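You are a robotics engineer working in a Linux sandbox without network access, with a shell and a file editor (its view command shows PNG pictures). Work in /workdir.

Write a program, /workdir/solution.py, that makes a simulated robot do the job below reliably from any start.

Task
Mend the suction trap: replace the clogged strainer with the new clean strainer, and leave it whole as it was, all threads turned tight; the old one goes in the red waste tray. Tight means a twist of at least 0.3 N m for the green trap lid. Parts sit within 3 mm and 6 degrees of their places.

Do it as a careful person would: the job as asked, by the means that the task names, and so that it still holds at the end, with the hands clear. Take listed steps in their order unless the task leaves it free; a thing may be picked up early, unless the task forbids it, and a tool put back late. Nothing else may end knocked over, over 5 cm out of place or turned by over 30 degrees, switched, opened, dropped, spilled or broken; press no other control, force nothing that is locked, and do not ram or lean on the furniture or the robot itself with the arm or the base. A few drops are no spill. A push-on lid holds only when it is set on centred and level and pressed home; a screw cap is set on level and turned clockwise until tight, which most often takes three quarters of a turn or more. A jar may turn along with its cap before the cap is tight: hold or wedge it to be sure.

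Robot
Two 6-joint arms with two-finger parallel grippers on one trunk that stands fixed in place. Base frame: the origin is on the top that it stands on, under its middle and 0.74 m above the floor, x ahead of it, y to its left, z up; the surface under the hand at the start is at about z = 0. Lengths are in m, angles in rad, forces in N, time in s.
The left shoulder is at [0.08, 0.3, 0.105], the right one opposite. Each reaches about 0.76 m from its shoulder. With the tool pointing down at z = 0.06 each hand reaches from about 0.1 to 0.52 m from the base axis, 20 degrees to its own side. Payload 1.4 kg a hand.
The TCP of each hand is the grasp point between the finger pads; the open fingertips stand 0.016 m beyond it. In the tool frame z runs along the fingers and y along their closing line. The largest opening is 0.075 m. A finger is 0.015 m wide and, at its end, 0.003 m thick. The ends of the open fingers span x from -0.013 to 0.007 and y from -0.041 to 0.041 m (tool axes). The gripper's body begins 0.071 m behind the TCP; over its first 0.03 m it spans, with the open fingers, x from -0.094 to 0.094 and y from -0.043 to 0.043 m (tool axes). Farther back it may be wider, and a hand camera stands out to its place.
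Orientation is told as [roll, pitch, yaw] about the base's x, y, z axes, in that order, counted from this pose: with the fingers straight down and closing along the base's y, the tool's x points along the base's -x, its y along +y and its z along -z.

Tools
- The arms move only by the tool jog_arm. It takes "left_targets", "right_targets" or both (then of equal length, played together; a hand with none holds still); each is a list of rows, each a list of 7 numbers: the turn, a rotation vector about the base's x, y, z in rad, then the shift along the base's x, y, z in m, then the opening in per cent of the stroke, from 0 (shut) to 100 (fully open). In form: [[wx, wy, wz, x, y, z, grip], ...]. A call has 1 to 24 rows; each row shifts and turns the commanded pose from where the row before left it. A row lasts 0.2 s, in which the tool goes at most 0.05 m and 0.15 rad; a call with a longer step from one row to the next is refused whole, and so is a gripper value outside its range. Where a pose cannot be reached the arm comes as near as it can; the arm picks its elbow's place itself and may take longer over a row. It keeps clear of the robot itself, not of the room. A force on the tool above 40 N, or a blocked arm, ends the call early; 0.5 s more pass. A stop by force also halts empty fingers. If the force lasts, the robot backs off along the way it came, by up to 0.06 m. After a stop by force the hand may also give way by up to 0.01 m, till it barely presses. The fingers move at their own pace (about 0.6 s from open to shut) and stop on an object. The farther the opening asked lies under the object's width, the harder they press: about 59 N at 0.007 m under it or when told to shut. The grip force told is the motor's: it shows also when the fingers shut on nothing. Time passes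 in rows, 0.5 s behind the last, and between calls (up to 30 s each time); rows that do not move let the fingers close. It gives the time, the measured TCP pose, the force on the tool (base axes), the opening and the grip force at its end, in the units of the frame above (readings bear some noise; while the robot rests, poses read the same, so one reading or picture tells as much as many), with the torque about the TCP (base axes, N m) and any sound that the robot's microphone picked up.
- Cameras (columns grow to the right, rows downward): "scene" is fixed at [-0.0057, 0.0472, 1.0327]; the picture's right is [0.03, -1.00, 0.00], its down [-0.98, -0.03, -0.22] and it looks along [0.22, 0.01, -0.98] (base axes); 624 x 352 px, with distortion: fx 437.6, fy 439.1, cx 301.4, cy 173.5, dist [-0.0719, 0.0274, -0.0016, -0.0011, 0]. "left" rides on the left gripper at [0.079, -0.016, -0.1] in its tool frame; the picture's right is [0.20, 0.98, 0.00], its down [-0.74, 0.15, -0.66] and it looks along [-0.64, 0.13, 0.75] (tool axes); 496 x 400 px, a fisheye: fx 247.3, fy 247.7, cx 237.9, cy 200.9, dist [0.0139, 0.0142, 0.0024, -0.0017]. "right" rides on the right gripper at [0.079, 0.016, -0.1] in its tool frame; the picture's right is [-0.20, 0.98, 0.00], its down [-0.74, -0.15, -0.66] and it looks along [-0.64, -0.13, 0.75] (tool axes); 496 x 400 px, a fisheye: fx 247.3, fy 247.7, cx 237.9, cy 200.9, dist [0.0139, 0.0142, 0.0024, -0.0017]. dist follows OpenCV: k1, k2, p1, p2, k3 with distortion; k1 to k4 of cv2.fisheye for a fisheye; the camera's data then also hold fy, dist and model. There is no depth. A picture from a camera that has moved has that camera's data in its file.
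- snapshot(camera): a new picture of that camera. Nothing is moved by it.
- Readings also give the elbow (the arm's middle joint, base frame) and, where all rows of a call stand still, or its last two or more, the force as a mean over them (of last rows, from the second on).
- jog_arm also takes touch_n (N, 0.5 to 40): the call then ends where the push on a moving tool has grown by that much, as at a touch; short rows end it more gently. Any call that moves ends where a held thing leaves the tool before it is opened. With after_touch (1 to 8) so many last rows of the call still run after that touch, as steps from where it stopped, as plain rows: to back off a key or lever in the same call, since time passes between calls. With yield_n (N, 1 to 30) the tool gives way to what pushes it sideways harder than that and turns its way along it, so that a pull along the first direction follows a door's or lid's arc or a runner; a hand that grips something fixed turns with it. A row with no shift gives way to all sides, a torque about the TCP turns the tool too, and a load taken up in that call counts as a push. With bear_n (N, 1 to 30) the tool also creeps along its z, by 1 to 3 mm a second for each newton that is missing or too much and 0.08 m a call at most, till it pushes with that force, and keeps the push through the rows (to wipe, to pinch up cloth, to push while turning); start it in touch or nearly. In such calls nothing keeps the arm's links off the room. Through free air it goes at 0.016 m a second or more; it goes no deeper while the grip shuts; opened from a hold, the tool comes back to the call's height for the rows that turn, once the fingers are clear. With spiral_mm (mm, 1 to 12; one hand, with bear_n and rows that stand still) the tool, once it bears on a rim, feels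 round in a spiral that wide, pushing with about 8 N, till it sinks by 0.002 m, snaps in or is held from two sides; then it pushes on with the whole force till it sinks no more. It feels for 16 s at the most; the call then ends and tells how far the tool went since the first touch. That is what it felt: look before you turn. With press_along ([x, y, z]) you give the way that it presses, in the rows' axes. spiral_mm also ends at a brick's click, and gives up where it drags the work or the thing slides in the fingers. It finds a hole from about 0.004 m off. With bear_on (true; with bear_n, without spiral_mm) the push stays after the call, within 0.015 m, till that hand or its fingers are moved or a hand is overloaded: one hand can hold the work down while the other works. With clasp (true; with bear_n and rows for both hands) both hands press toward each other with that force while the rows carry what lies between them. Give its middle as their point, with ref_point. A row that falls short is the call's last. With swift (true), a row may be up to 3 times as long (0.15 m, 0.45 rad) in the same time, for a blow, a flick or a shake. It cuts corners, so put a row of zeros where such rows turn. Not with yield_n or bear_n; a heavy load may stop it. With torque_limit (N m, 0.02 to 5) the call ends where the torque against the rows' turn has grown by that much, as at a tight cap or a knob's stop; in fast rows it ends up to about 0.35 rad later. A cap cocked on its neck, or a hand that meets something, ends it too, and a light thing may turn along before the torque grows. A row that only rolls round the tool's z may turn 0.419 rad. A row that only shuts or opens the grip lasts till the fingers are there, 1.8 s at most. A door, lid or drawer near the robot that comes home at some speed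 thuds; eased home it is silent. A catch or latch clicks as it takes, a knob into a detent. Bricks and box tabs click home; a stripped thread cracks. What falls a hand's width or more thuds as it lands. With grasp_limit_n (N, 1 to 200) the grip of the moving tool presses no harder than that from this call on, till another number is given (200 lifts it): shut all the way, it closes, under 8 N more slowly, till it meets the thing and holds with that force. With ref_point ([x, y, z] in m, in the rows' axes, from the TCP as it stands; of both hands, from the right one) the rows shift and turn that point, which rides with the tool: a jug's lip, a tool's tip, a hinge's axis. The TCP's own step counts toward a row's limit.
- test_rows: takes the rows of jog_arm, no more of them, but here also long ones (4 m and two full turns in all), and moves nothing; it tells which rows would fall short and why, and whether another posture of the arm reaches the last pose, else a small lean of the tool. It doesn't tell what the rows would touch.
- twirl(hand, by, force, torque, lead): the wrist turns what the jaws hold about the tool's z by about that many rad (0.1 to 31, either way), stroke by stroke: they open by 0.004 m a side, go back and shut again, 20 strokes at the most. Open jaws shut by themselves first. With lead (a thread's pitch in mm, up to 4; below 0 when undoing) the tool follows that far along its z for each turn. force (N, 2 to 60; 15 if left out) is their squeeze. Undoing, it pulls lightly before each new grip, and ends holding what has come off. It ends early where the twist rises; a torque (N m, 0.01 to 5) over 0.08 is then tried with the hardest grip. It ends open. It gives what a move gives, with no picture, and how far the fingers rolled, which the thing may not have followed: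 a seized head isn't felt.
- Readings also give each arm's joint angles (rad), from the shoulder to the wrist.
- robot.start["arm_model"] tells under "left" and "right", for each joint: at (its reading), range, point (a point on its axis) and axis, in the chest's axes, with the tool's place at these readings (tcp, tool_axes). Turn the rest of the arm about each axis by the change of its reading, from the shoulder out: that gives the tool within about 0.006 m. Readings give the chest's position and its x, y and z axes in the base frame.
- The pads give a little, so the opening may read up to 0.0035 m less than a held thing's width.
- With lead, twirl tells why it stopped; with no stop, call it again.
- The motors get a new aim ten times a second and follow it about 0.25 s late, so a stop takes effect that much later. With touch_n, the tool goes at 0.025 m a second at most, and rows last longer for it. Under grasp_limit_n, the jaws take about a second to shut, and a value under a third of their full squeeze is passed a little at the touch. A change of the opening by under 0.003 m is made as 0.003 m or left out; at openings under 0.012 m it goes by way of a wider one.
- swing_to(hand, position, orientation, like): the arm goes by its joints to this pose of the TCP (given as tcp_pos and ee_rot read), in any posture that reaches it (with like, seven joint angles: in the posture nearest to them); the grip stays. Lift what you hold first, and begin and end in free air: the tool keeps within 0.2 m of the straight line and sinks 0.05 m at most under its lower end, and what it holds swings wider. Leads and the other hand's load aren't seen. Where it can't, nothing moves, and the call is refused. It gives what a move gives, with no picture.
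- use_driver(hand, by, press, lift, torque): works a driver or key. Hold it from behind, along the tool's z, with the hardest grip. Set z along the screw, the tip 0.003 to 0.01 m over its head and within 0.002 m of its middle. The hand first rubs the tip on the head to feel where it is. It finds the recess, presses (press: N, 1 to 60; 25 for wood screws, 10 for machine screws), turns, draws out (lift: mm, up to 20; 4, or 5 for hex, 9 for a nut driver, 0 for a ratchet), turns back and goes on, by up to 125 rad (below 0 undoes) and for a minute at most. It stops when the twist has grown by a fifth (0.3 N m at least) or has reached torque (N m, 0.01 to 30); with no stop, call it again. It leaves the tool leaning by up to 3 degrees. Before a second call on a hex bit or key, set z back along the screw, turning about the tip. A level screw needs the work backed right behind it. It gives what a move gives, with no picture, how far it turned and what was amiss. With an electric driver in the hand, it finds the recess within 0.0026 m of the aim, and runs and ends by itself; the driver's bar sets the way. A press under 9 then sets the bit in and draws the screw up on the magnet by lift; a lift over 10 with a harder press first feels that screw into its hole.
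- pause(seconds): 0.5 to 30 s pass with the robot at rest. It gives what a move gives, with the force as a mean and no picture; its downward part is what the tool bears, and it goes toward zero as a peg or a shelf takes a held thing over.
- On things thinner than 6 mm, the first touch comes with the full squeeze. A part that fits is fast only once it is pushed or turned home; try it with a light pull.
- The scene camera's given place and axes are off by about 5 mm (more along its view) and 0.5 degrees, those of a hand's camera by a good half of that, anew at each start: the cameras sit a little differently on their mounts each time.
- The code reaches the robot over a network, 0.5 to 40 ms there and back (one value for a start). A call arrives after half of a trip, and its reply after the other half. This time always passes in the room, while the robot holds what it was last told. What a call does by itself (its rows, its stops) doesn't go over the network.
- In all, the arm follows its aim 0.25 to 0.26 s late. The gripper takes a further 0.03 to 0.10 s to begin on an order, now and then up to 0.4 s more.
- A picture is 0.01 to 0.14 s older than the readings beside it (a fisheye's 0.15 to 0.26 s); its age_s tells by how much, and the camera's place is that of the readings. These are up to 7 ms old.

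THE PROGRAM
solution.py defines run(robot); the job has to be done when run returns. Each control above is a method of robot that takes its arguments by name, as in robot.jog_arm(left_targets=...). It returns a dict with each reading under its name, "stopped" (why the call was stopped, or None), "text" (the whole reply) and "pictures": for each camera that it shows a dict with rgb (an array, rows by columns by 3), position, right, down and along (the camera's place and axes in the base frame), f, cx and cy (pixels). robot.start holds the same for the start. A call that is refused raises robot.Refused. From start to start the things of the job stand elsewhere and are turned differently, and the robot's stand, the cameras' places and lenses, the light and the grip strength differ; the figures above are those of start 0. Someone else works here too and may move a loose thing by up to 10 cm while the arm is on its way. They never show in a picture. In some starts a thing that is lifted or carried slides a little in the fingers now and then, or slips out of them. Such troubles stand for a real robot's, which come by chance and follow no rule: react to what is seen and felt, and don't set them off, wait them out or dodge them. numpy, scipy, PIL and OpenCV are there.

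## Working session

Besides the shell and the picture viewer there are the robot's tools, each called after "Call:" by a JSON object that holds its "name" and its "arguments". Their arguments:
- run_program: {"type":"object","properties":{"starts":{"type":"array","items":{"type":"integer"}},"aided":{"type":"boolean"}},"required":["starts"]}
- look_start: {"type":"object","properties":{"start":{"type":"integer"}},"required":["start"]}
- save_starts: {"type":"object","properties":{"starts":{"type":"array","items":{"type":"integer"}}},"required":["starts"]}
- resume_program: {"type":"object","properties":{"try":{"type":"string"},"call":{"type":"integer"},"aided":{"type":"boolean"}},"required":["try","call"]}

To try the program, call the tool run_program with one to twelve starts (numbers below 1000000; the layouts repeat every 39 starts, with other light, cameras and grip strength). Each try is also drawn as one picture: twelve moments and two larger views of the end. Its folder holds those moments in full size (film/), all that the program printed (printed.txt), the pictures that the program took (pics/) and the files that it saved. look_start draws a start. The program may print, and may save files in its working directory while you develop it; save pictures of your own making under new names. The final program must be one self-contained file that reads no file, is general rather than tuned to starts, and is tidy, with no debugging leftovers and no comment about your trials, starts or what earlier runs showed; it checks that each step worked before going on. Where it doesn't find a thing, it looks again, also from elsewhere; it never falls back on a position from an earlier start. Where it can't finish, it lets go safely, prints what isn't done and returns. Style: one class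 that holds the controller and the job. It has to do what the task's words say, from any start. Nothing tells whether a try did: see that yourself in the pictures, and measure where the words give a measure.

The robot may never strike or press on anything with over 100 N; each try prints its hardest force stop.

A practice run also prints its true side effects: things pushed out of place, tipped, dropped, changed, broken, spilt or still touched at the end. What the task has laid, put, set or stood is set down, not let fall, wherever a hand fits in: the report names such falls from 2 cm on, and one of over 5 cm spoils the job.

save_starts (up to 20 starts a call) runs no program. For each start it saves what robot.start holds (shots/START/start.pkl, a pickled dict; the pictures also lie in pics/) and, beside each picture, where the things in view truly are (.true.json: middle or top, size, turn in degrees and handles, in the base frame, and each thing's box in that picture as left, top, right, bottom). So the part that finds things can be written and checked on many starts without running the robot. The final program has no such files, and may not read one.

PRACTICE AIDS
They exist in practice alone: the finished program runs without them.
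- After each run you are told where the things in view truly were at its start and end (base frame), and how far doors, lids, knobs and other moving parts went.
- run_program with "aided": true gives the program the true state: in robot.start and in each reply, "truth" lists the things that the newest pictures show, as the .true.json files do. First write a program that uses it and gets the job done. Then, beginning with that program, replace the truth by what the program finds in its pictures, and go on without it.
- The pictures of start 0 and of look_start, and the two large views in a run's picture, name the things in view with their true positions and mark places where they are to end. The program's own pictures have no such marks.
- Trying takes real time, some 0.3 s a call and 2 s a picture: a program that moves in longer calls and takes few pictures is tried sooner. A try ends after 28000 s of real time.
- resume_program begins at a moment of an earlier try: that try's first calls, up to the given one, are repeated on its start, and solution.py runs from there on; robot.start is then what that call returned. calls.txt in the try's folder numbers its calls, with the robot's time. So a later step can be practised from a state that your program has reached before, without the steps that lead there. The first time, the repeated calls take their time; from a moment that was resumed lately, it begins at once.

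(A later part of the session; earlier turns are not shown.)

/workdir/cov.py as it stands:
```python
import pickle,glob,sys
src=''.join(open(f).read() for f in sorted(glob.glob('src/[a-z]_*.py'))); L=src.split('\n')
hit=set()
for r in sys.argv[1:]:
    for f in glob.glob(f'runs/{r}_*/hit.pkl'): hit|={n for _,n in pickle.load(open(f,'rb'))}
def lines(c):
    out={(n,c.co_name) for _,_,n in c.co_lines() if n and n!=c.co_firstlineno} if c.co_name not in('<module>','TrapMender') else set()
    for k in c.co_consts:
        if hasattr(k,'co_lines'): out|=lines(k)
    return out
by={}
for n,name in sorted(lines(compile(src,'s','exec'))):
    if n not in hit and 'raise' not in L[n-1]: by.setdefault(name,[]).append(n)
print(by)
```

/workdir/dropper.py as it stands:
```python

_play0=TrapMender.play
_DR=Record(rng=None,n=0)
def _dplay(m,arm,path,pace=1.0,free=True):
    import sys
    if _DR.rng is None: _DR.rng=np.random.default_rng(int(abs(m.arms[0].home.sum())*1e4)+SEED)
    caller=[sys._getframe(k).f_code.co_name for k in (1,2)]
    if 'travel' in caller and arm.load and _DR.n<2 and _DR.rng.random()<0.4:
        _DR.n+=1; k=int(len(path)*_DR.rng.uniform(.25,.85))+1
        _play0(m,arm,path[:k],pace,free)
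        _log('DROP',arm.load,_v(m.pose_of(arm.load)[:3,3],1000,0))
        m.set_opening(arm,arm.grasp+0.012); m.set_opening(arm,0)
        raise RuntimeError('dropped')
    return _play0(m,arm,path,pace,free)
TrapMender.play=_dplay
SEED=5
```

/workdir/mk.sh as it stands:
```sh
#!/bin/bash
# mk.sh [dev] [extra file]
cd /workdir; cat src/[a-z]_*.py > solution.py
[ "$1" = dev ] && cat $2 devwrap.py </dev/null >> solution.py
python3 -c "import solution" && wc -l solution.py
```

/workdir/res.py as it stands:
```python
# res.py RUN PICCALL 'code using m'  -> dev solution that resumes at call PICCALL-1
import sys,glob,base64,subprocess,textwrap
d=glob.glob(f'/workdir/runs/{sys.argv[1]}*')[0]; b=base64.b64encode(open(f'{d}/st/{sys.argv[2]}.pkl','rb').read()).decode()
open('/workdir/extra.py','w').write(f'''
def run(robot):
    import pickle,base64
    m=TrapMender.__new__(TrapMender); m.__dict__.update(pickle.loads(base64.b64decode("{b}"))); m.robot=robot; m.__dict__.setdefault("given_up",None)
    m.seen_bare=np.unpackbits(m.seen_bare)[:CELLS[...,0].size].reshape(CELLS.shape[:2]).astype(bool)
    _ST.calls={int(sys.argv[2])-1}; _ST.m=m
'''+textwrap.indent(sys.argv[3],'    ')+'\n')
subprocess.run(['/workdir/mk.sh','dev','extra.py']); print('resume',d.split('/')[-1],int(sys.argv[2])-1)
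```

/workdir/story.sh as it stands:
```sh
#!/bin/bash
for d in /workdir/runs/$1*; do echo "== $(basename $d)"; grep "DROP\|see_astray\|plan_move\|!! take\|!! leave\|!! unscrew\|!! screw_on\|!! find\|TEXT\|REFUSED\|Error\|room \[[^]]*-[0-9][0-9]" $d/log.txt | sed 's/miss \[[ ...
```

Call:
{"name": "resume_program", "arguments": {"try": "041_start3920", "call": 162, "aided": true}}

```text
start 3920: the program ran to its end; ended at 647 s after 234 calls; force stops 0; side effects: none; picture: runs/042_start3920/film.png
truly, at the start (base frame, m): suction trap middle [0.287, 0.35, 0.049], turned -72.0 degrees; clean strainer middle [0.208, 0.523, 0.04], turned -112.0 degrees; green trap lid middle [0.287, 0.35, 0.107], turned -72.0 degrees; red waste tray top [0.295, 0.088, 0.004], turned -123.0 degrees; large steel cassette middle [0.31, -0.36, 0.018], turned -90.0 degrees; large cassette lid middle [0.437, -0.36, 0.125], turned to 112.0 degrees (shut 0.0, open 112.0); blue mirror middle [0.327, -0.137, 0.019], turned -90.0 degrees; black spatula middle [0.295, -0.136, 0.019], turned -90.0 degrees; purple burnisher middle [0.263, -0.132, 0.019], turned -90.0 degrees; green plugger middle [0.359, -0.132, 0.019], turned -90.0 degrees; instrument rest middle [0.31, -0.118, 0.01], turned -90.0 degrees; red scaler middle [0.231, -0.132, 0.019], turned -90.0 degrees; yellow probe middle [0.391, -0.132, 0.019], turned -90.0 degrees; red waste tray middle [0.295, 0.088, 0.014], turned -123.0 degrees; leaflet middle [0.629, 0.419, 0.133], turned -89.0 degrees; leaflet middle [0.624, -0.03, 0.133], turned -90.0 degrees
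truly, at the end (base frame, m): suction trap middle [0.287, 0.35, 0.049], turned -72.0 degrees; green trap lid middle [0.287, 0.35, 0.107], turned -46.0 degrees; clogged strainer middle [0.296, 0.086, 0.044], turned -122.0 degrees; large steel cassette middle [0.31, -0.36, 0.018], turned -90.0 degrees; large cassette lid middle [0.437, -0.36, 0.125], turned to 112.0 degrees (shut 0.0, open 112.0); blue mirror middle [0.327, -0.137, 0.019], turned -90.0 degrees; black spatula middle [0.295, -0.136, 0.019], turned -90.0 degrees; purple burnisher middle [0.263, -0.132, 0.019], turned -90.0 degrees; green plugger middle [0.359, -0.132, 0.019], turned -90.0 degrees; instrument rest middle [0.31, -0.118, 0.01], turned -90.0 degrees; red scaler middle [0.231, -0.132, 0.019], turned -90.0 degrees; yellow probe middle [0.391, -0.132, 0.019], turned -90.0 degrees; red waste tray middle [0.295, 0.088, 0.014], turned -123.0 degrees; leaflet middle [0.629, 0.419, 0.133], turned -89.0 degrees; leaflet middle [0.624, -0.03, 0.133], turned -90.0 degrees
truly, parts that move: large cassette lid turns from 0 (shut) to 112 (open) degrees: 112 at the start, 112 to 112 on the way, 112 at the end
The trap is closed and its lid is tight.
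calls 396 pics 31 clock 647.3 cpu 20
```

```bash
cd /workdir && ./story.sh 042 | head -12; python3 res.py 041_start3918 165 'm.mend()'
```

```text
== 042_start3920
164  see_astray clean strainer True (26) at [295 354 92] tilt 34.5 tt 34
164  P w 0.014 lean 15 rest 0 cost 6.44 table [230 545 0]
180  P w 0.014 lean 14 rest 0 cost 0.00 suction trap [288 350 35]
225  P w 0.022 lean 6 rest 0 cost 0.00 suction trap [288 352 85]
264  P w 0.044 lean 12 rest 0 cost 0.00 suction trap [287 352 91]
1974 solution.py
resume 041_start3918 164
```

Call:
{"name": "resume_program", "arguments": {"try": "041_start3918", "call": 164, "aided": true}}

```text
start 3918: the program ran to its end; ended at 683 s after 241 calls; force stops 0; side effects: none; picture: runs/043_start3918/film.png
truly, at the start (base frame, m): suction trap middle [0.309, 0.398, 0.049], turned -131.0 degrees; clean strainer middle [0.129, 0.531, 0.04], turned -107.0 degrees; green trap lid middle [0.309, 0.398, 0.107], turned -131.0 degrees; red waste tray top [0.243, 0.184, 0.004], turned -114.0 degrees; large cassette lid middle [0.387, -0.26, 0.125], turned to 112.0 degrees (shut 0.0, open 112.0); large steel cassette middle [0.26, -0.26, 0.018], turned -90.0 degrees; blue mirror middle [0.277, -0.037, 0.019], turned -90.0 degrees; green plugger middle [0.309, -0.032, 0.019], turned -90.0 degrees; yellow probe middle [0.341, -0.032, 0.019], turned -90.0 degrees; black spatula middle [0.245, -0.036, 0.019], turned -90.0 degrees; instrument rest middle [0.26, -0.018, 0.01], turned -90.0 degrees; purple burnisher middle [0.213, -0.032, 0.019], turned -90.0 degrees; red scaler middle [0.181, -0.032, 0.019], turned -90.0 degrees; red waste tray middle [0.243, 0.184, 0.014], turned -114.0 degrees; leaflet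 middle [0.547, 0.521, 0.133], turned -91.0 degrees; leaflet middle [0.574, 0.07, 0.133], turned -90.0 degrees
truly, at the end (base frame, m): suction trap middle [0.309, 0.398, 0.049], turned -131.0 degrees; green trap lid middle [0.309, 0.398, 0.107], turned -77.0 degrees; clogged strainer middle [0.243, 0.184, 0.044], turned 175.0 degrees; red waste tray top [0.243, 0.184, 0.004], turned -114.0 degrees; large cassette lid middle [0.387, -0.26, 0.125], turned to 112.0 degrees (shut 0.0, open 112.0); large steel cassette middle [0.26, -0.26, 0.018], turned -90.0 degrees; blue mirror middle [0.277, -0.037, 0.019], turned -90.0 degrees; red waste tray middle [0.243, 0.184, 0.014], turned -114.0 degrees; green plugger middle [0.309, -0.032, 0.019], turned -90.0 degrees; yellow probe middle [0.341, -0.032, 0.019], turned -90.0 degrees; black spatula middle [0.245, -0.036, 0.019], turned -90.0 degrees; instrument rest middle [0.26, -0.018, 0.01], turned -90.0 degrees; purple burnisher middle [0.213, -0.032, 0.019], turned -90.0 degrees; red scaler middle [0.181, -0.032, 0.019], turned -90.0 degrees; leaflet middle [0.547, 0.521, 0.133], turned -91.0 degrees; leaflet middle [0.574, 0.07, 0.133], turned -90.0 degrees
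truly, parts that move: large cassette lid turns from 0 (shut) to 112 (open) degrees: 112 at the start, 112 to 112 on the way, 112 at the end
The trap is closed and its lid is tight.
calls 405 pics 30 clock 683.3 cpu 27
```

```bash
cd /workdir && ./story.sh 043 | head -12; ./mk.sh; grep -n "def hand_points" -A16 src/d_things.py
```

```text
== 043_start3918
166  see_astray clean strainer True (26) at [315 406 91] tilt 31.5 tt 31
166  P w 0.014 lean 15 rest 0 cost 1.81 table [115 495 0]
181  P w 0.014 lean 12 rest 0 cost 0.00 suction trap [311 401 35]
215  P w 0.022 lean 6 rest 0 cost 0.00 suction trap [311 401 85]
250  P w 0.044 lean 11 rest 0 cost 0.00 suction trap [311 400 91]
1849 solution.py
71:def hand_points(width):
72-    """Points on the fingers, the gripper's body and its camera, in the tool's frame."""
73-    points = [(x, side * (500 * width + y), z) for z, x0, x1, _, y in FINGER_SECTIONS
74-              for x in (x0, (x0 + x1) / 2, x1) for side in (1, -1)]
75-    points += [(x, y, z) for x in (-94, -60, -25, 10) for y in (-50, -17, 17, 50) for z in (-71, -110)]
76-    points += [(x, y, z) for x, z in ((50, -95), (85, -75), (110, -110)) for y in (-40, 0, 40)]
77-    return np.array(points) / 1000
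78-
79-
80-def part_points(name):
81-    """Points on the outside of a part, in its own frame."""
82-    angle = np.arange(12) * np.pi / 6
83-    return np.vstack([np.c_[r * np.cos(angle), r * np.sin(angle), z + 0 * angle]
84-                      for r, z in THINGS[name].shape[0].profile if r > 0.01 or z > 0.07] + [np.zeros(3)])
85-
86-
87-# ---------------------------------------------------------------- finding things
```

```bash
cd /workdir && python3 res.py 037 98 'a=m.arms[0]; print("unload",m.attempt(m.unload,a)); m.attempt(m.recover)
m.forget(CLEAN); see=m.see; n=[0]
def blind(view,name):
    if name==CLEAN and n[0]<4: n[0]+=1; return False
    return see(view,name)
TrapMender.see=lambda s,v,k: blind(v,k)
so=TrapMender.screw_on; k=[0]
def once(s):
    k[0]+=1
    return s.reseat_lid() if k[0]==1 else so(s)
TrapMender.screw_on=once
m.mend(); print(n,k)'
```

```text
1985 solution.py
resume 037_start3914 97
```

Call:
{"name": "resume_program", "arguments": {"try": "037_start3914", "call": 97, "aided": true}}

```text
start 3914: the program ran to its end; ended at 679 s after 319 calls; force stops 0; side effects: none; picture: runs/044_start3914/film.png
truly, at the start (base frame, m): suction trap middle [0.404, 0.321, 0.049], turned -70.0 degrees; clean strainer middle [0.366, 0.512, 0.04], turned 120.0 degrees; green trap lid middle [0.404, 0.321, 0.107], turned -70.0 degrees; red waste tray top [0.22, 0.09, 0.004], turned -95.0 degrees; large steel cassette middle [0.31, -0.36, 0.018], turned -90.0 degrees; large cassette lid middle [0.437, -0.36, 0.125], turned to 112.0 degrees (shut 0.0, open 112.0); blue mirror middle [0.327, -0.137, 0.019], turned -90.0 degrees; black spatula middle [0.295, -0.136, 0.019], turned -90.0 degrees; purple burnisher middle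 [0.263, -0.132, 0.019], turned -90.0 degrees; green plugger middle [0.359, -0.132, 0.019], turned -90.0 degrees; instrument rest middle [0.31, -0.118, 0.01], turned -90.0 degrees; red scaler middle [0.231, -0.132, 0.019], turned -90.0 degrees; yellow probe middle [0.391, -0.132, 0.019], turned -90.0 degrees; red waste tray middle [0.22, 0.09, 0.014], turned -95.0 degrees; leaflet middle [0.63, 0.428, 0.133], turned -94.0 degrees; leaflet middle [0.624, -0.03, 0.133], turned -90.0 degrees
truly, at the end (base frame, m): suction trap middle [0.404, 0.321, 0.049], turned -70.0 degrees; green trap lid middle [0.404, 0.321, 0.107], turned -4.0 degrees; clogged strainer middle [0.218, 0.091, 0.044], turned -123.0 degrees; red waste tray top [0.22, 0.09, 0.004], turned -95.0 degrees; large steel cassette middle [0.31, -0.36, 0.018], turned -90.0 degrees; large cassette lid middle [0.437, -0.36, 0.125], turned to 112.0 degrees (shut 0.0, open 112.0); blue mirror middle [0.327, -0.137, 0.019], turned -90.0 degrees; black spatula middle [0.295, -0.136, 0.019], turned -90.0 degrees; purple burnisher middle [0.263, -0.132, 0.019], turned -90.0 degrees; green plugger middle [0.359, -0.132, 0.019], turned -90.0 degrees; instrument rest middle [0.31, -0.118, 0.01], turned -90.0 degrees; red scaler middle [0.231, -0.132, 0.019], turned -90.0 degrees; yellow probe middle [0.391, -0.132, 0.019], turned -90.0 degrees; red waste tray middle [0.22, 0.09, 0.014], turned -95.0 degrees; leaflet middle [0.63, 0.428, 0.133], turned -94.0 degrees; leaflet middle [0.624, -0.03, 0.133], turned -90.0 degrees
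truly, parts that move: large cassette lid turns from 0 (shut) to 112 (open) degrees: 112 at the start, 112 to 112 on the way, 112 at the end
unload True
Setback: the left arm was stopped.
Setback: the lid is still on its thread.
The trap is closed and its lid is tight.
[4] [2]
calls 416 pics 52 clock 678.5 cpu 38
```

```bash
cd /workdir && sed -i 's/^SEED=.*/SEED=8/' dropper.py && ./mk.sh dev dropper.py
```

```text
1983 solution.py
```

Call:
{"name": "run_program", "arguments": {"starts": [3921,3922,3923,3924,3926], "aided": true}}

```text
start 3921: the program ran to its end; ended at 1113 s after 617 calls; force stops 0; side effects: none; picture: runs/045_start3921/film.png
truly, at the start (base frame, m): suction trap middle [0.341, 0.086, 0.049], turned -94.0 degrees; clean strainer middle [0.289, 0.234, 0.04], turned -13.0 degrees; green trap lid middle [0.341, 0.086, 0.107], turned -94.0 degrees; red waste tray top [0.26, -0.175, 0.004], turned -102.0 degrees; yellow probe middle [0.391, -0.382, 0.019], turned -90.0 degrees; green plugger middle [0.359, -0.382, 0.019], turned -90.0 degrees; blue mirror middle [0.327, -0.387, 0.019], turned -90.0 degrees; instrument rest middle [0.31, -0.368, 0.01], turned -90.0 degrees; black spatula middle [0.295, -0.386, 0.019], turned -90.0 degrees; purple burnisher middle [0.263, -0.382, 0.019], turned -90.0 degrees; red scaler middle [0.231, -0.382, 0.019], turned -90.0 degrees; red waste tray middle [0.26, -0.175, 0.014], turned -102.0 degrees; leaflet middle [0.624, -0.28, 0.133], turned -90.0 degrees; leaflet middle [0.631, 0.169, 0.133], turned -88.0 degrees; large cassette lid middle [0.437, -0.61, 0.125], turned to 112.0 degrees (shut 0.0, open 112.0); large steel cassette middle [0.31, -0.61, 0.018], turned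 -90.0 degrees
truly, at the end (base frame, m): suction trap middle [0.341, 0.086, 0.049], turned -94.0 degrees; green trap lid middle [0.341, 0.086, 0.107], turned -59.0 degrees; clogged strainer middle [0.261, -0.183, 0.044], turned 9.0 degrees; red waste tray top [0.259, -0.176, 0.004], turned -103.0 degrees; purple burnisher middle [0.263, -0.382, 0.019], turned -90.0 degrees; red scaler middle [0.231, -0.382, 0.019], turned -90.0 degrees; black spatula middle [0.295, -0.386, 0.019], turned -90.0 degrees; blue mirror middle [0.327, -0.387, 0.019], turned -90.0 degrees; instrument rest middle [0.31, -0.368, 0.01], turned -90.0 degrees; green plugger middle [0.359, -0.382, 0.019], turned -90.0 degrees; yellow probe middle [0.391, -0.382, 0.019], turned -90.0 degrees; large steel cassette middle [0.31, -0.61, 0.018], turned -90.0 degrees; large cassette lid middle [0.437, -0.61, 0.125], turned to 112.0 degrees (shut 0.0, open 112.0); red waste tray middle [0.259, -0.176, 0.014], turned -103.0 degrees; leaflet middle [0.624, -0.28, 0.133], turned -90.0 degrees
truly, parts that move: large cassette lid turns from 0 (shut) to 112 (open) degrees: 112 at the start, 112 to 112 on the way, 112 at the end
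Setback: dropped.
Setback: dropped.
Setback: the right arm was stopped.
Setback: the right arm was stopped.
Setback: the right arm was stopped.
Setback: the right arm was stopped.
Setback: the clean strainer does not go in.
The trap is closed and its lid is tight.
calls 617 pics 104 clock 1113.4 cpu 169

start 3922: the program ran to its end; ended at 643 s after 385 calls; force stops 0; side effects: none; picture: runs/045_start3922/film.png
truly, at the start (base frame, m): suction trap middle [0.191, 0.052, 0.049], turned -60.0 degrees; clean strainer middle [0.316, 0.273, 0.04], turned 25.0 degrees; green trap lid middle [0.191, 0.052, 0.107], turned -60.0 degrees; red waste tray top [0.265, -0.16, 0.004], turned -58.0 degrees; yellow probe middle [0.391, -0.382, 0.019], turned -90.0 degrees; green plugger middle [0.359, -0.382, 0.019], turned -90.0 degrees; blue mirror middle [0.327, -0.387, 0.019], turned -90.0 degrees; instrument rest middle [0.31, -0.368, 0.01], turned -90.0 degrees; black spatula middle [0.295, -0.386, 0.019], turned -90.0 degrees; purple burnisher middle [0.263, -0.382, 0.019], turned -90.0 degrees; leaflet middle [0.552, 0.165, 0.133], turned -95.0 degrees; red scaler middle [0.231, -0.382, 0.019], turned -90.0 degrees; red waste tray middle [0.265, -0.16, 0.014], turned -58.0 degrees; leaflet middle [0.624, -0.28, 0.133], turned -90.0 degrees; large cassette lid middle [0.437, -0.61, 0.125], turned to 112.0 degrees (shut 0.0, open 112.0); large steel cassette middle [0.31, -0.61, 0.018], turned -90.0 degrees
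truly, at the end (base frame, m): suction trap middle [0.191, 0.052, 0.049], turned -60.0 degrees; green trap lid middle [0.191, 0.052, 0.107], turned -21.0 degrees; clogged strainer middle [0.269, -0.167, 0.044], turned -64.0 degrees; red waste tray top [0.265, -0.16, 0.004], turned -58.0 degrees; purple burnisher middle [0.263, -0.382, 0.019], turned -90.0 degrees; red scaler middle [0.231, -0.382, 0.019], turned -90.0 degrees; black spatula middle [0.295, -0.386, 0.019], turned -90.0 degrees; blue mirror middle [0.327, -0.387, 0.019], turned -90.0 degrees; instrument rest middle [0.31, -0.368, 0.01], turned -90.0 degrees; green plugger middle [0.359, -0.382, 0.019], turned -90.0 degrees; yellow probe middle [0.391, -0.382, 0.019], turned -90.0 degrees; large steel cassette middle [0.31, -0.61, 0.018], turned -90.0 degrees; large cassette lid middle [0.437, -0.61, 0.125], turned to 112.0 degrees (shut 0.0, open 112.0); red waste tray middle [0.265, -0.16, 0.014], turned -58.0 degrees; leaflet middle [0.552, 0.165, 0.133], turned -95.0 degrees; leaflet middle [0.624, -0.28, 0.133], turned -90.0 degrees
truly, parts that move: large cassette lid turns from 0 (shut) to 112 (open) degrees: 112 at the start, 112 to 112 on the way, 112 at the end
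The trap is closed and its lid is tight.
calls 385 pics 61 clock 642.5 cpu 42

start 3923: the program ran to its end; ended at 739 s after 426 calls; force stops 0; side effects: none; picture: runs/045_start3923/film.png
truly, at the start (base frame, m): suction trap middle [0.271, 0.296, 0.049], turned -86.0 degrees; clean strainer middle [0.178, 0.531, 0.04], turned 159.0 degrees; green trap lid middle [0.271, 0.296, 0.107], turned -86.0 degrees; red waste tray top [0.159, 0.083, 0.004], turned -82.0 degrees; large cassette lid middle [0.387, -0.36, 0.125], turned to 112.0 degrees (shut 0.0, open 112.0); large steel cassette middle [0.26, -0.36, 0.018], turned -90.0 degrees; blue mirror middle [0.277, -0.137, 0.019], turned -90.0 degrees; green plugger middle [0.309, -0.132, 0.019], turned -90.0 degrees; yellow probe middle [0.341, -0.132, 0.019], turned -90.0 degrees; black spatula middle [0.245, -0.136, 0.019], turned -90.0 degrees; leaflet middle [0.575, 0.42, 0.133], turned -88.0 degrees; instrument rest middle [0.26, -0.118, 0.01], turned -90.0 degrees; purple burnisher middle [0.213, -0.132, 0.019], turned -90.0 degrees; red scaler middle [0.181, -0.132, 0.019], turned -90.0 degrees; red waste tray middle [0.159, 0.083, 0.014], turned -82.0 degrees; leaflet middle [0.574, -0.03, 0.133], turned -90.0 degrees
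truly, at the end (base frame, m): suction trap middle [0.271, 0.296, 0.049], turned -86.0 degrees; green trap lid middle [0.271, 0.296, 0.107], turned -43.0 degrees; clogged strainer middle [0.158, 0.082, 0.044], turned -155.0 degrees; red waste tray top [0.159, 0.083, 0.004], turned -82.0 degrees; large cassette lid middle [0.387, -0.36, 0.125], turned to 112.0 degrees (shut 0.0, open 112.0); large steel cassette middle [0.26, -0.36, 0.018], turned -90.0 degrees; blue mirror middle [0.277, -0.137, 0.019], turned -90.0 degrees; green plugger middle [0.309, -0.132, 0.019], turned -90.0 degrees; yellow probe middle [0.341, -0.132, 0.019], turned -90.0 degrees; black spatula middle [0.245, -0.136, 0.019], turned -90.0 degrees; instrument rest middle [0.26, -0.118, 0.01], turned -90.0 degrees; purple burnisher middle [0.213, -0.132, 0.019], turned -90.0 degrees; red scaler middle [0.181, -0.132, 0.019], turned -90.0 degrees; leaflet middle [0.575, 0.42, 0.133], turned -88.0 degrees; leaflet middle [0.574, -0.03, 0.133], turned -90.0 degrees; red waste tray middle [0.159, 0.083, 0.014], turned -82.0 degrees
truly, parts that move: large cassette lid turns from 0 (shut) to 112 (open) degrees: 112 at the start, 112 to 112 on the way, 112 at the end
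Setback: dropped.
Setback: dropped.
Setback: the blue baffle is elsewhere than planned.
The trap is closed and its lid is tight.
calls 426 pics 76 clock 738.5 cpu 80

start 3924: the program ran to its end; ended at 944 s after 516 calls; force stops 0; side effects: none; picture: runs/045_start3924/film.png
truly, at the start (base frame, m): suction trap middle [0.164, -0.011, 0.049], turned -88.0 degrees; clean strainer middle [0.398, 0.125, 0.04], turned -164.0 degrees; green trap lid middle [0.164, -0.011, 0.107], turned -88.0 degrees; red waste tray top [0.34, 0.003, 0.004], turned -82.0 degrees; yellow probe middle [0.391, -0.382, 0.019], turned -90.0 degrees; green plugger middle [0.359, -0.382, 0.019], turned -90.0 degrees; blue mirror middle [0.327, -0.387, 0.019], turned -90.0 degrees; instrument rest middle [0.31, -0.368, 0.01], turned -90.0 degrees; black spatula middle [0.295, -0.386, 0.019], turned -90.0 degrees; purple burnisher middle [0.263, -0.382, 0.019], turned -90.0 degrees; leaflet middle [0.567, 0.177, 0.133], turned -94.0 degrees; red scaler middle [0.231, -0.382, 0.019], turned -90.0 degrees; leaflet middle [0.624, -0.28, 0.133], turned -90.0 degrees; red waste tray middle [0.34, 0.003, 0.014], turned -82.0 degrees; large cassette lid middle [0.437, -0.61, 0.125], turned to 112.0 degrees (shut 0.0, open 112.0); large steel cassette middle [0.31, -0.61, 0.018], turned -90.0 degrees
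truly, at the end (base frame, m): suction trap middle [0.164, -0.011, 0.049], turned -88.0 degrees; green trap lid middle [0.164, -0.011, 0.107], turned -55.0 degrees; clogged strainer middle [0.34, 0.004, 0.044], turned -61.0 degrees; red waste tray top [0.34, 0.003, 0.004], turned -82.0 degrees; yellow probe middle [0.391, -0.382, 0.019], turned -90.0 degrees; green plugger middle [0.359, -0.382, 0.019], turned -90.0 degrees; blue mirror middle [0.327, -0.387, 0.019], turned -90.0 degrees; instrument rest middle [0.31, -0.368, 0.01], turned -90.0 degrees; black spatula middle [0.295, -0.386, 0.019], turned -90.0 degrees; purple burnisher middle [0.263, -0.382, 0.019], turned -90.0 degrees; red scaler middle [0.231, -0.382, 0.019], turned -90.0 degrees; leaflet middle [0.624, -0.28, 0.133], turned -90.0 degrees; large cassette lid middle [0.437, -0.61, 0.125], turned to 112.0 degrees (shut 0.0, open 112.0); red waste tray middle [0.34, 0.003, 0.014], turned -82.0 degrees; large steel cassette middle [0.31, -0.61, 0.018], turned -90.0 degrees; leaflet middle [0.567, 0.177, 0.133], turned -94.0 degrees
truly, parts that move: large cassette lid turns from 0 (shut) to 112 (open) degrees: 112 at the start, 112 to 112 on the way, 112 at the end
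Setback: dropped.
Setback: dropped.
Setback: the left arm was stopped.
Setback: the blue baffle is not between the fingers.
Setback: the left arm was stopped.
Setback: the blue baffle is elsewhere than planned.
Setback: the left arm was stopped.
The trap is closed and its lid is tight.
calls 516 pics 85 clock 943.7 cpu 164

start 3926: the program ran to its end; ended at 768 s after 454 calls; force stops 0; side effects: none; picture: runs/045_start3926/film.png
truly, at the start (base frame, m): suction trap middle [0.39, 0.052, 0.049], turned -121.0 degrees; clean strainer middle [0.135, 0.019, 0.04], turned -131.0 degrees; green trap lid middle [0.39, 0.052, 0.107], turned -121.0 degrees; red waste tray top [0.265, -0.179, 0.004], turned -97.0 degrees; yellow probe middle [0.391, -0.382, 0.019], turned -90.0 degrees; green plugger middle [0.359, -0.382, 0.019], turned -90.0 degrees; blue mirror middle [0.327, -0.387, 0.019], turned -90.0 degrees; instrument rest middle [0.31, -0.368, 0.01], turned -90.0 degrees; black spatula middle [0.295, -0.386, 0.019], turned -90.0 degrees; purple burnisher middle [0.263, -0.382, 0.019], turned -90.0 degrees; red waste tray middle [0.265, -0.179, 0.014], turned -97.0 degrees; red scaler middle [0.231, -0.382, 0.019], turned -90.0 degrees; leaflet middle [0.624, -0.28, 0.133], turned -90.0 degrees; leaflet middle [0.649, 0.168, 0.133], turned -92.0 degrees; large cassette lid middle [0.437, -0.61, 0.125], turned to 112.0 degrees (shut 0.0, open 112.0); large steel cassette middle [0.31, -0.61, 0.018], turned -90.0 degrees
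truly, at the end (base frame, m): suction trap middle [0.391, 0.052, 0.049], turned -121.0 degrees; green trap lid middle [0.391, 0.052, 0.107], turned 156.0 degrees; clogged strainer middle [0.266, -0.189, 0.044], turned -153.0 degrees; red waste tray top [0.265, -0.179, 0.004], turned -97.0 degrees; purple burnisher middle [0.263, -0.382, 0.019], turned -90.0 degrees; red scaler middle [0.231, -0.382, 0.019], turned -90.0 degrees; black spatula middle [0.295, -0.386, 0.019], turned -90.0 degrees; blue mirror middle [0.327, -0.387, 0.019], turned -90.0 degrees; instrument rest middle [0.31, -0.368, 0.01], turned -90.0 degrees; green plugger middle [0.359, -0.382, 0.019], turned -90.0 degrees; yellow probe middle [0.391, -0.382, 0.019], turned -90.0 degrees; large steel cassette middle [0.31, -0.61, 0.018], turned -90.0 degrees; large cassette lid middle [0.437, -0.61, 0.125], turned to 112.0 degrees (shut 0.0, open 112.0); red waste tray middle [0.265, -0.179, 0.014], turned -97.0 degrees; leaflet middle [0.624, -0.28, 0.133], turned -90.0 degrees
truly, parts that move: large cassette lid turns from 0 (shut) to 112 (open) degrees: 112 at the start, 112 to 112 on the way, 112 at the end
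Setback: dropped.
Setback: dropped.
The trap is closed and its lid is tight.
calls 454 pics 73 clock 768.3 cpu 71
```

```bash
cd /workdir && ./mk.sh && cp solution.py solution_v6.py && rm -rf src_v6 && cp -r src src_v6; python3 cov.py 042 043 044 045; ./story.sh 045 | grep -v " P " | cut -c1-90
```

```text
1849 solution.py
{'table_colour': [213], 'strainer': [337, 338, 339, 340], 'trap_guesses': [494], 'get_in_step': [762, 763], 'see': [1168], 'floors': [1210], 'see_near': [1224], 'check': [1270], 'check_spot': [1302], 'find': [1313], 'inspect': [1327], 'upright_plans': [1426, 1429], 'set_down': [1578], 'screw_on': [1710, 1721], 'survey': [1753], 'review': [1764], 'attempt': [1807, 1808, 1809, 1810, 1811, 1812], 'finish': [1828, 1833]}
== 045_start3921
141  DROP clogged strainer [350 3 117]
143  !! leave dropped
146  see_astray clogged strainer True at [380 -49 30] tilt 90.0 tt 90
219  DROP clean strainer [335 156 128]
221  !! leave dropped
224  see_astray clean strainer False -
231  see_astray clean strainer True at [173 282 32] tilt 90.0 tt 90
241  TEXT None ["right hand out of reach, approached as far as the arm can: row 3 (row 3: 
241  !! take the right arm was stopped
242  TEXT None ["right hand out of reach, approached as far as the arm can: row 1 (row 1: 
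246  travel right to [128 159 86] room [-939.5 -939.5 13.6]
251  TEXT None ["right hand out of reach, approached as far as the arm can: row 3 (row 3: 
251  !! take the right arm was stopped
252  TEXT None ["right hand out of reach, approached as far as the arm can: row 1 (row 1: 
256  travel right to [259 -406 190] room [-936.3 -936.3 45.4]
260  see_astray clean strainer True at [194 282 31] tilt 90.0 tt 90
277  travel right to [354 92 179] room [-970.8 -970.8 14.0]
378  !! leave the clean strainer does not go in
== 045_start3922
== 045_start3923
133  DROP clogged strainer [244 144 91]
135  !! leave dropped
138  see_astray clogged strainer True at [243 149 -2] tilt 0.0 tt 0
205  DROP blue baffle [297 279 162]
207  !! leave dropped
210  see_astray blue baffle True at [438 189 33] tilt 128.2 tt 123
214  !! take the blue baffle is elsewhere than planned
245  see_astray blue baffle True at [376 86 -1] tilt 0.0 tt 0
== 045_start3924
89  DROP green lid [262 122 83]
91  !! leave dropped
95  see_astray green lid True at [288 103 2] tilt 0.0 tt 0
112  DROP blue baffle [153 58 164]
114  !! leave dropped
117  see_astray blue baffle True at [151 108 28] tilt 120.9 tt 122
246  see_astray blue baffle True at [250 268 24] tilt 111.1 tt 121
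251  TEXT None ["hand out of reach, approached as far as the arm can: row 4 (row 4: the ar
251  !! take the arm was stopped
265  !! take the blue baffle is not between the fingers
266  TEXT None ['hand out of reach, approached as far as the arm can: row 13 (row 13: join
270  !! take the blue baffle is elsewhere than planned
274  see_astray blue baffle True at [251 270 24] tilt 111.4 tt 121
304  see_astray blue baffle True at [269 277 -1] tilt 0.0 tt 0
351  TEXT stopped in row 6 (hand): the held thing left the tool; the commanded pose is now
351  !! take the arm was stopped
356  see_astray green lid True at [298 100 0] tilt 0.0 tt 0
== 045_start3926
113  DROP green lid [328 96 161]
115  !! leave dropped
118  see_astray green lid False -
122  see_astray green lid True at [176 202 1] tilt 0.0 tt 0
229  DROP blue baffle [336 95 154]
230  TEXT None ['heard: thud']
231  !! leave dropped
234  see_astray blue baffle True at [285 108 26] tilt 120.9 tt 121
261  see_astray blue baffle True at [206 56 0] tilt 0.0 tt 0
```

```bash
cd /workdir && cmp solution.py solution_v6.py && python3 arity.py solution.py | grep "BAD\|checked\|NOATTR" | cut -c1-30; grep -c "^class " solution.py; grep -n -i "truth\|open(\|pickle\|_log\|trial\|debug" solution.py; awk 'length>120' solution.py | wc -l
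```

```text
checked 701 bad 0 other attrs 
1
0
```

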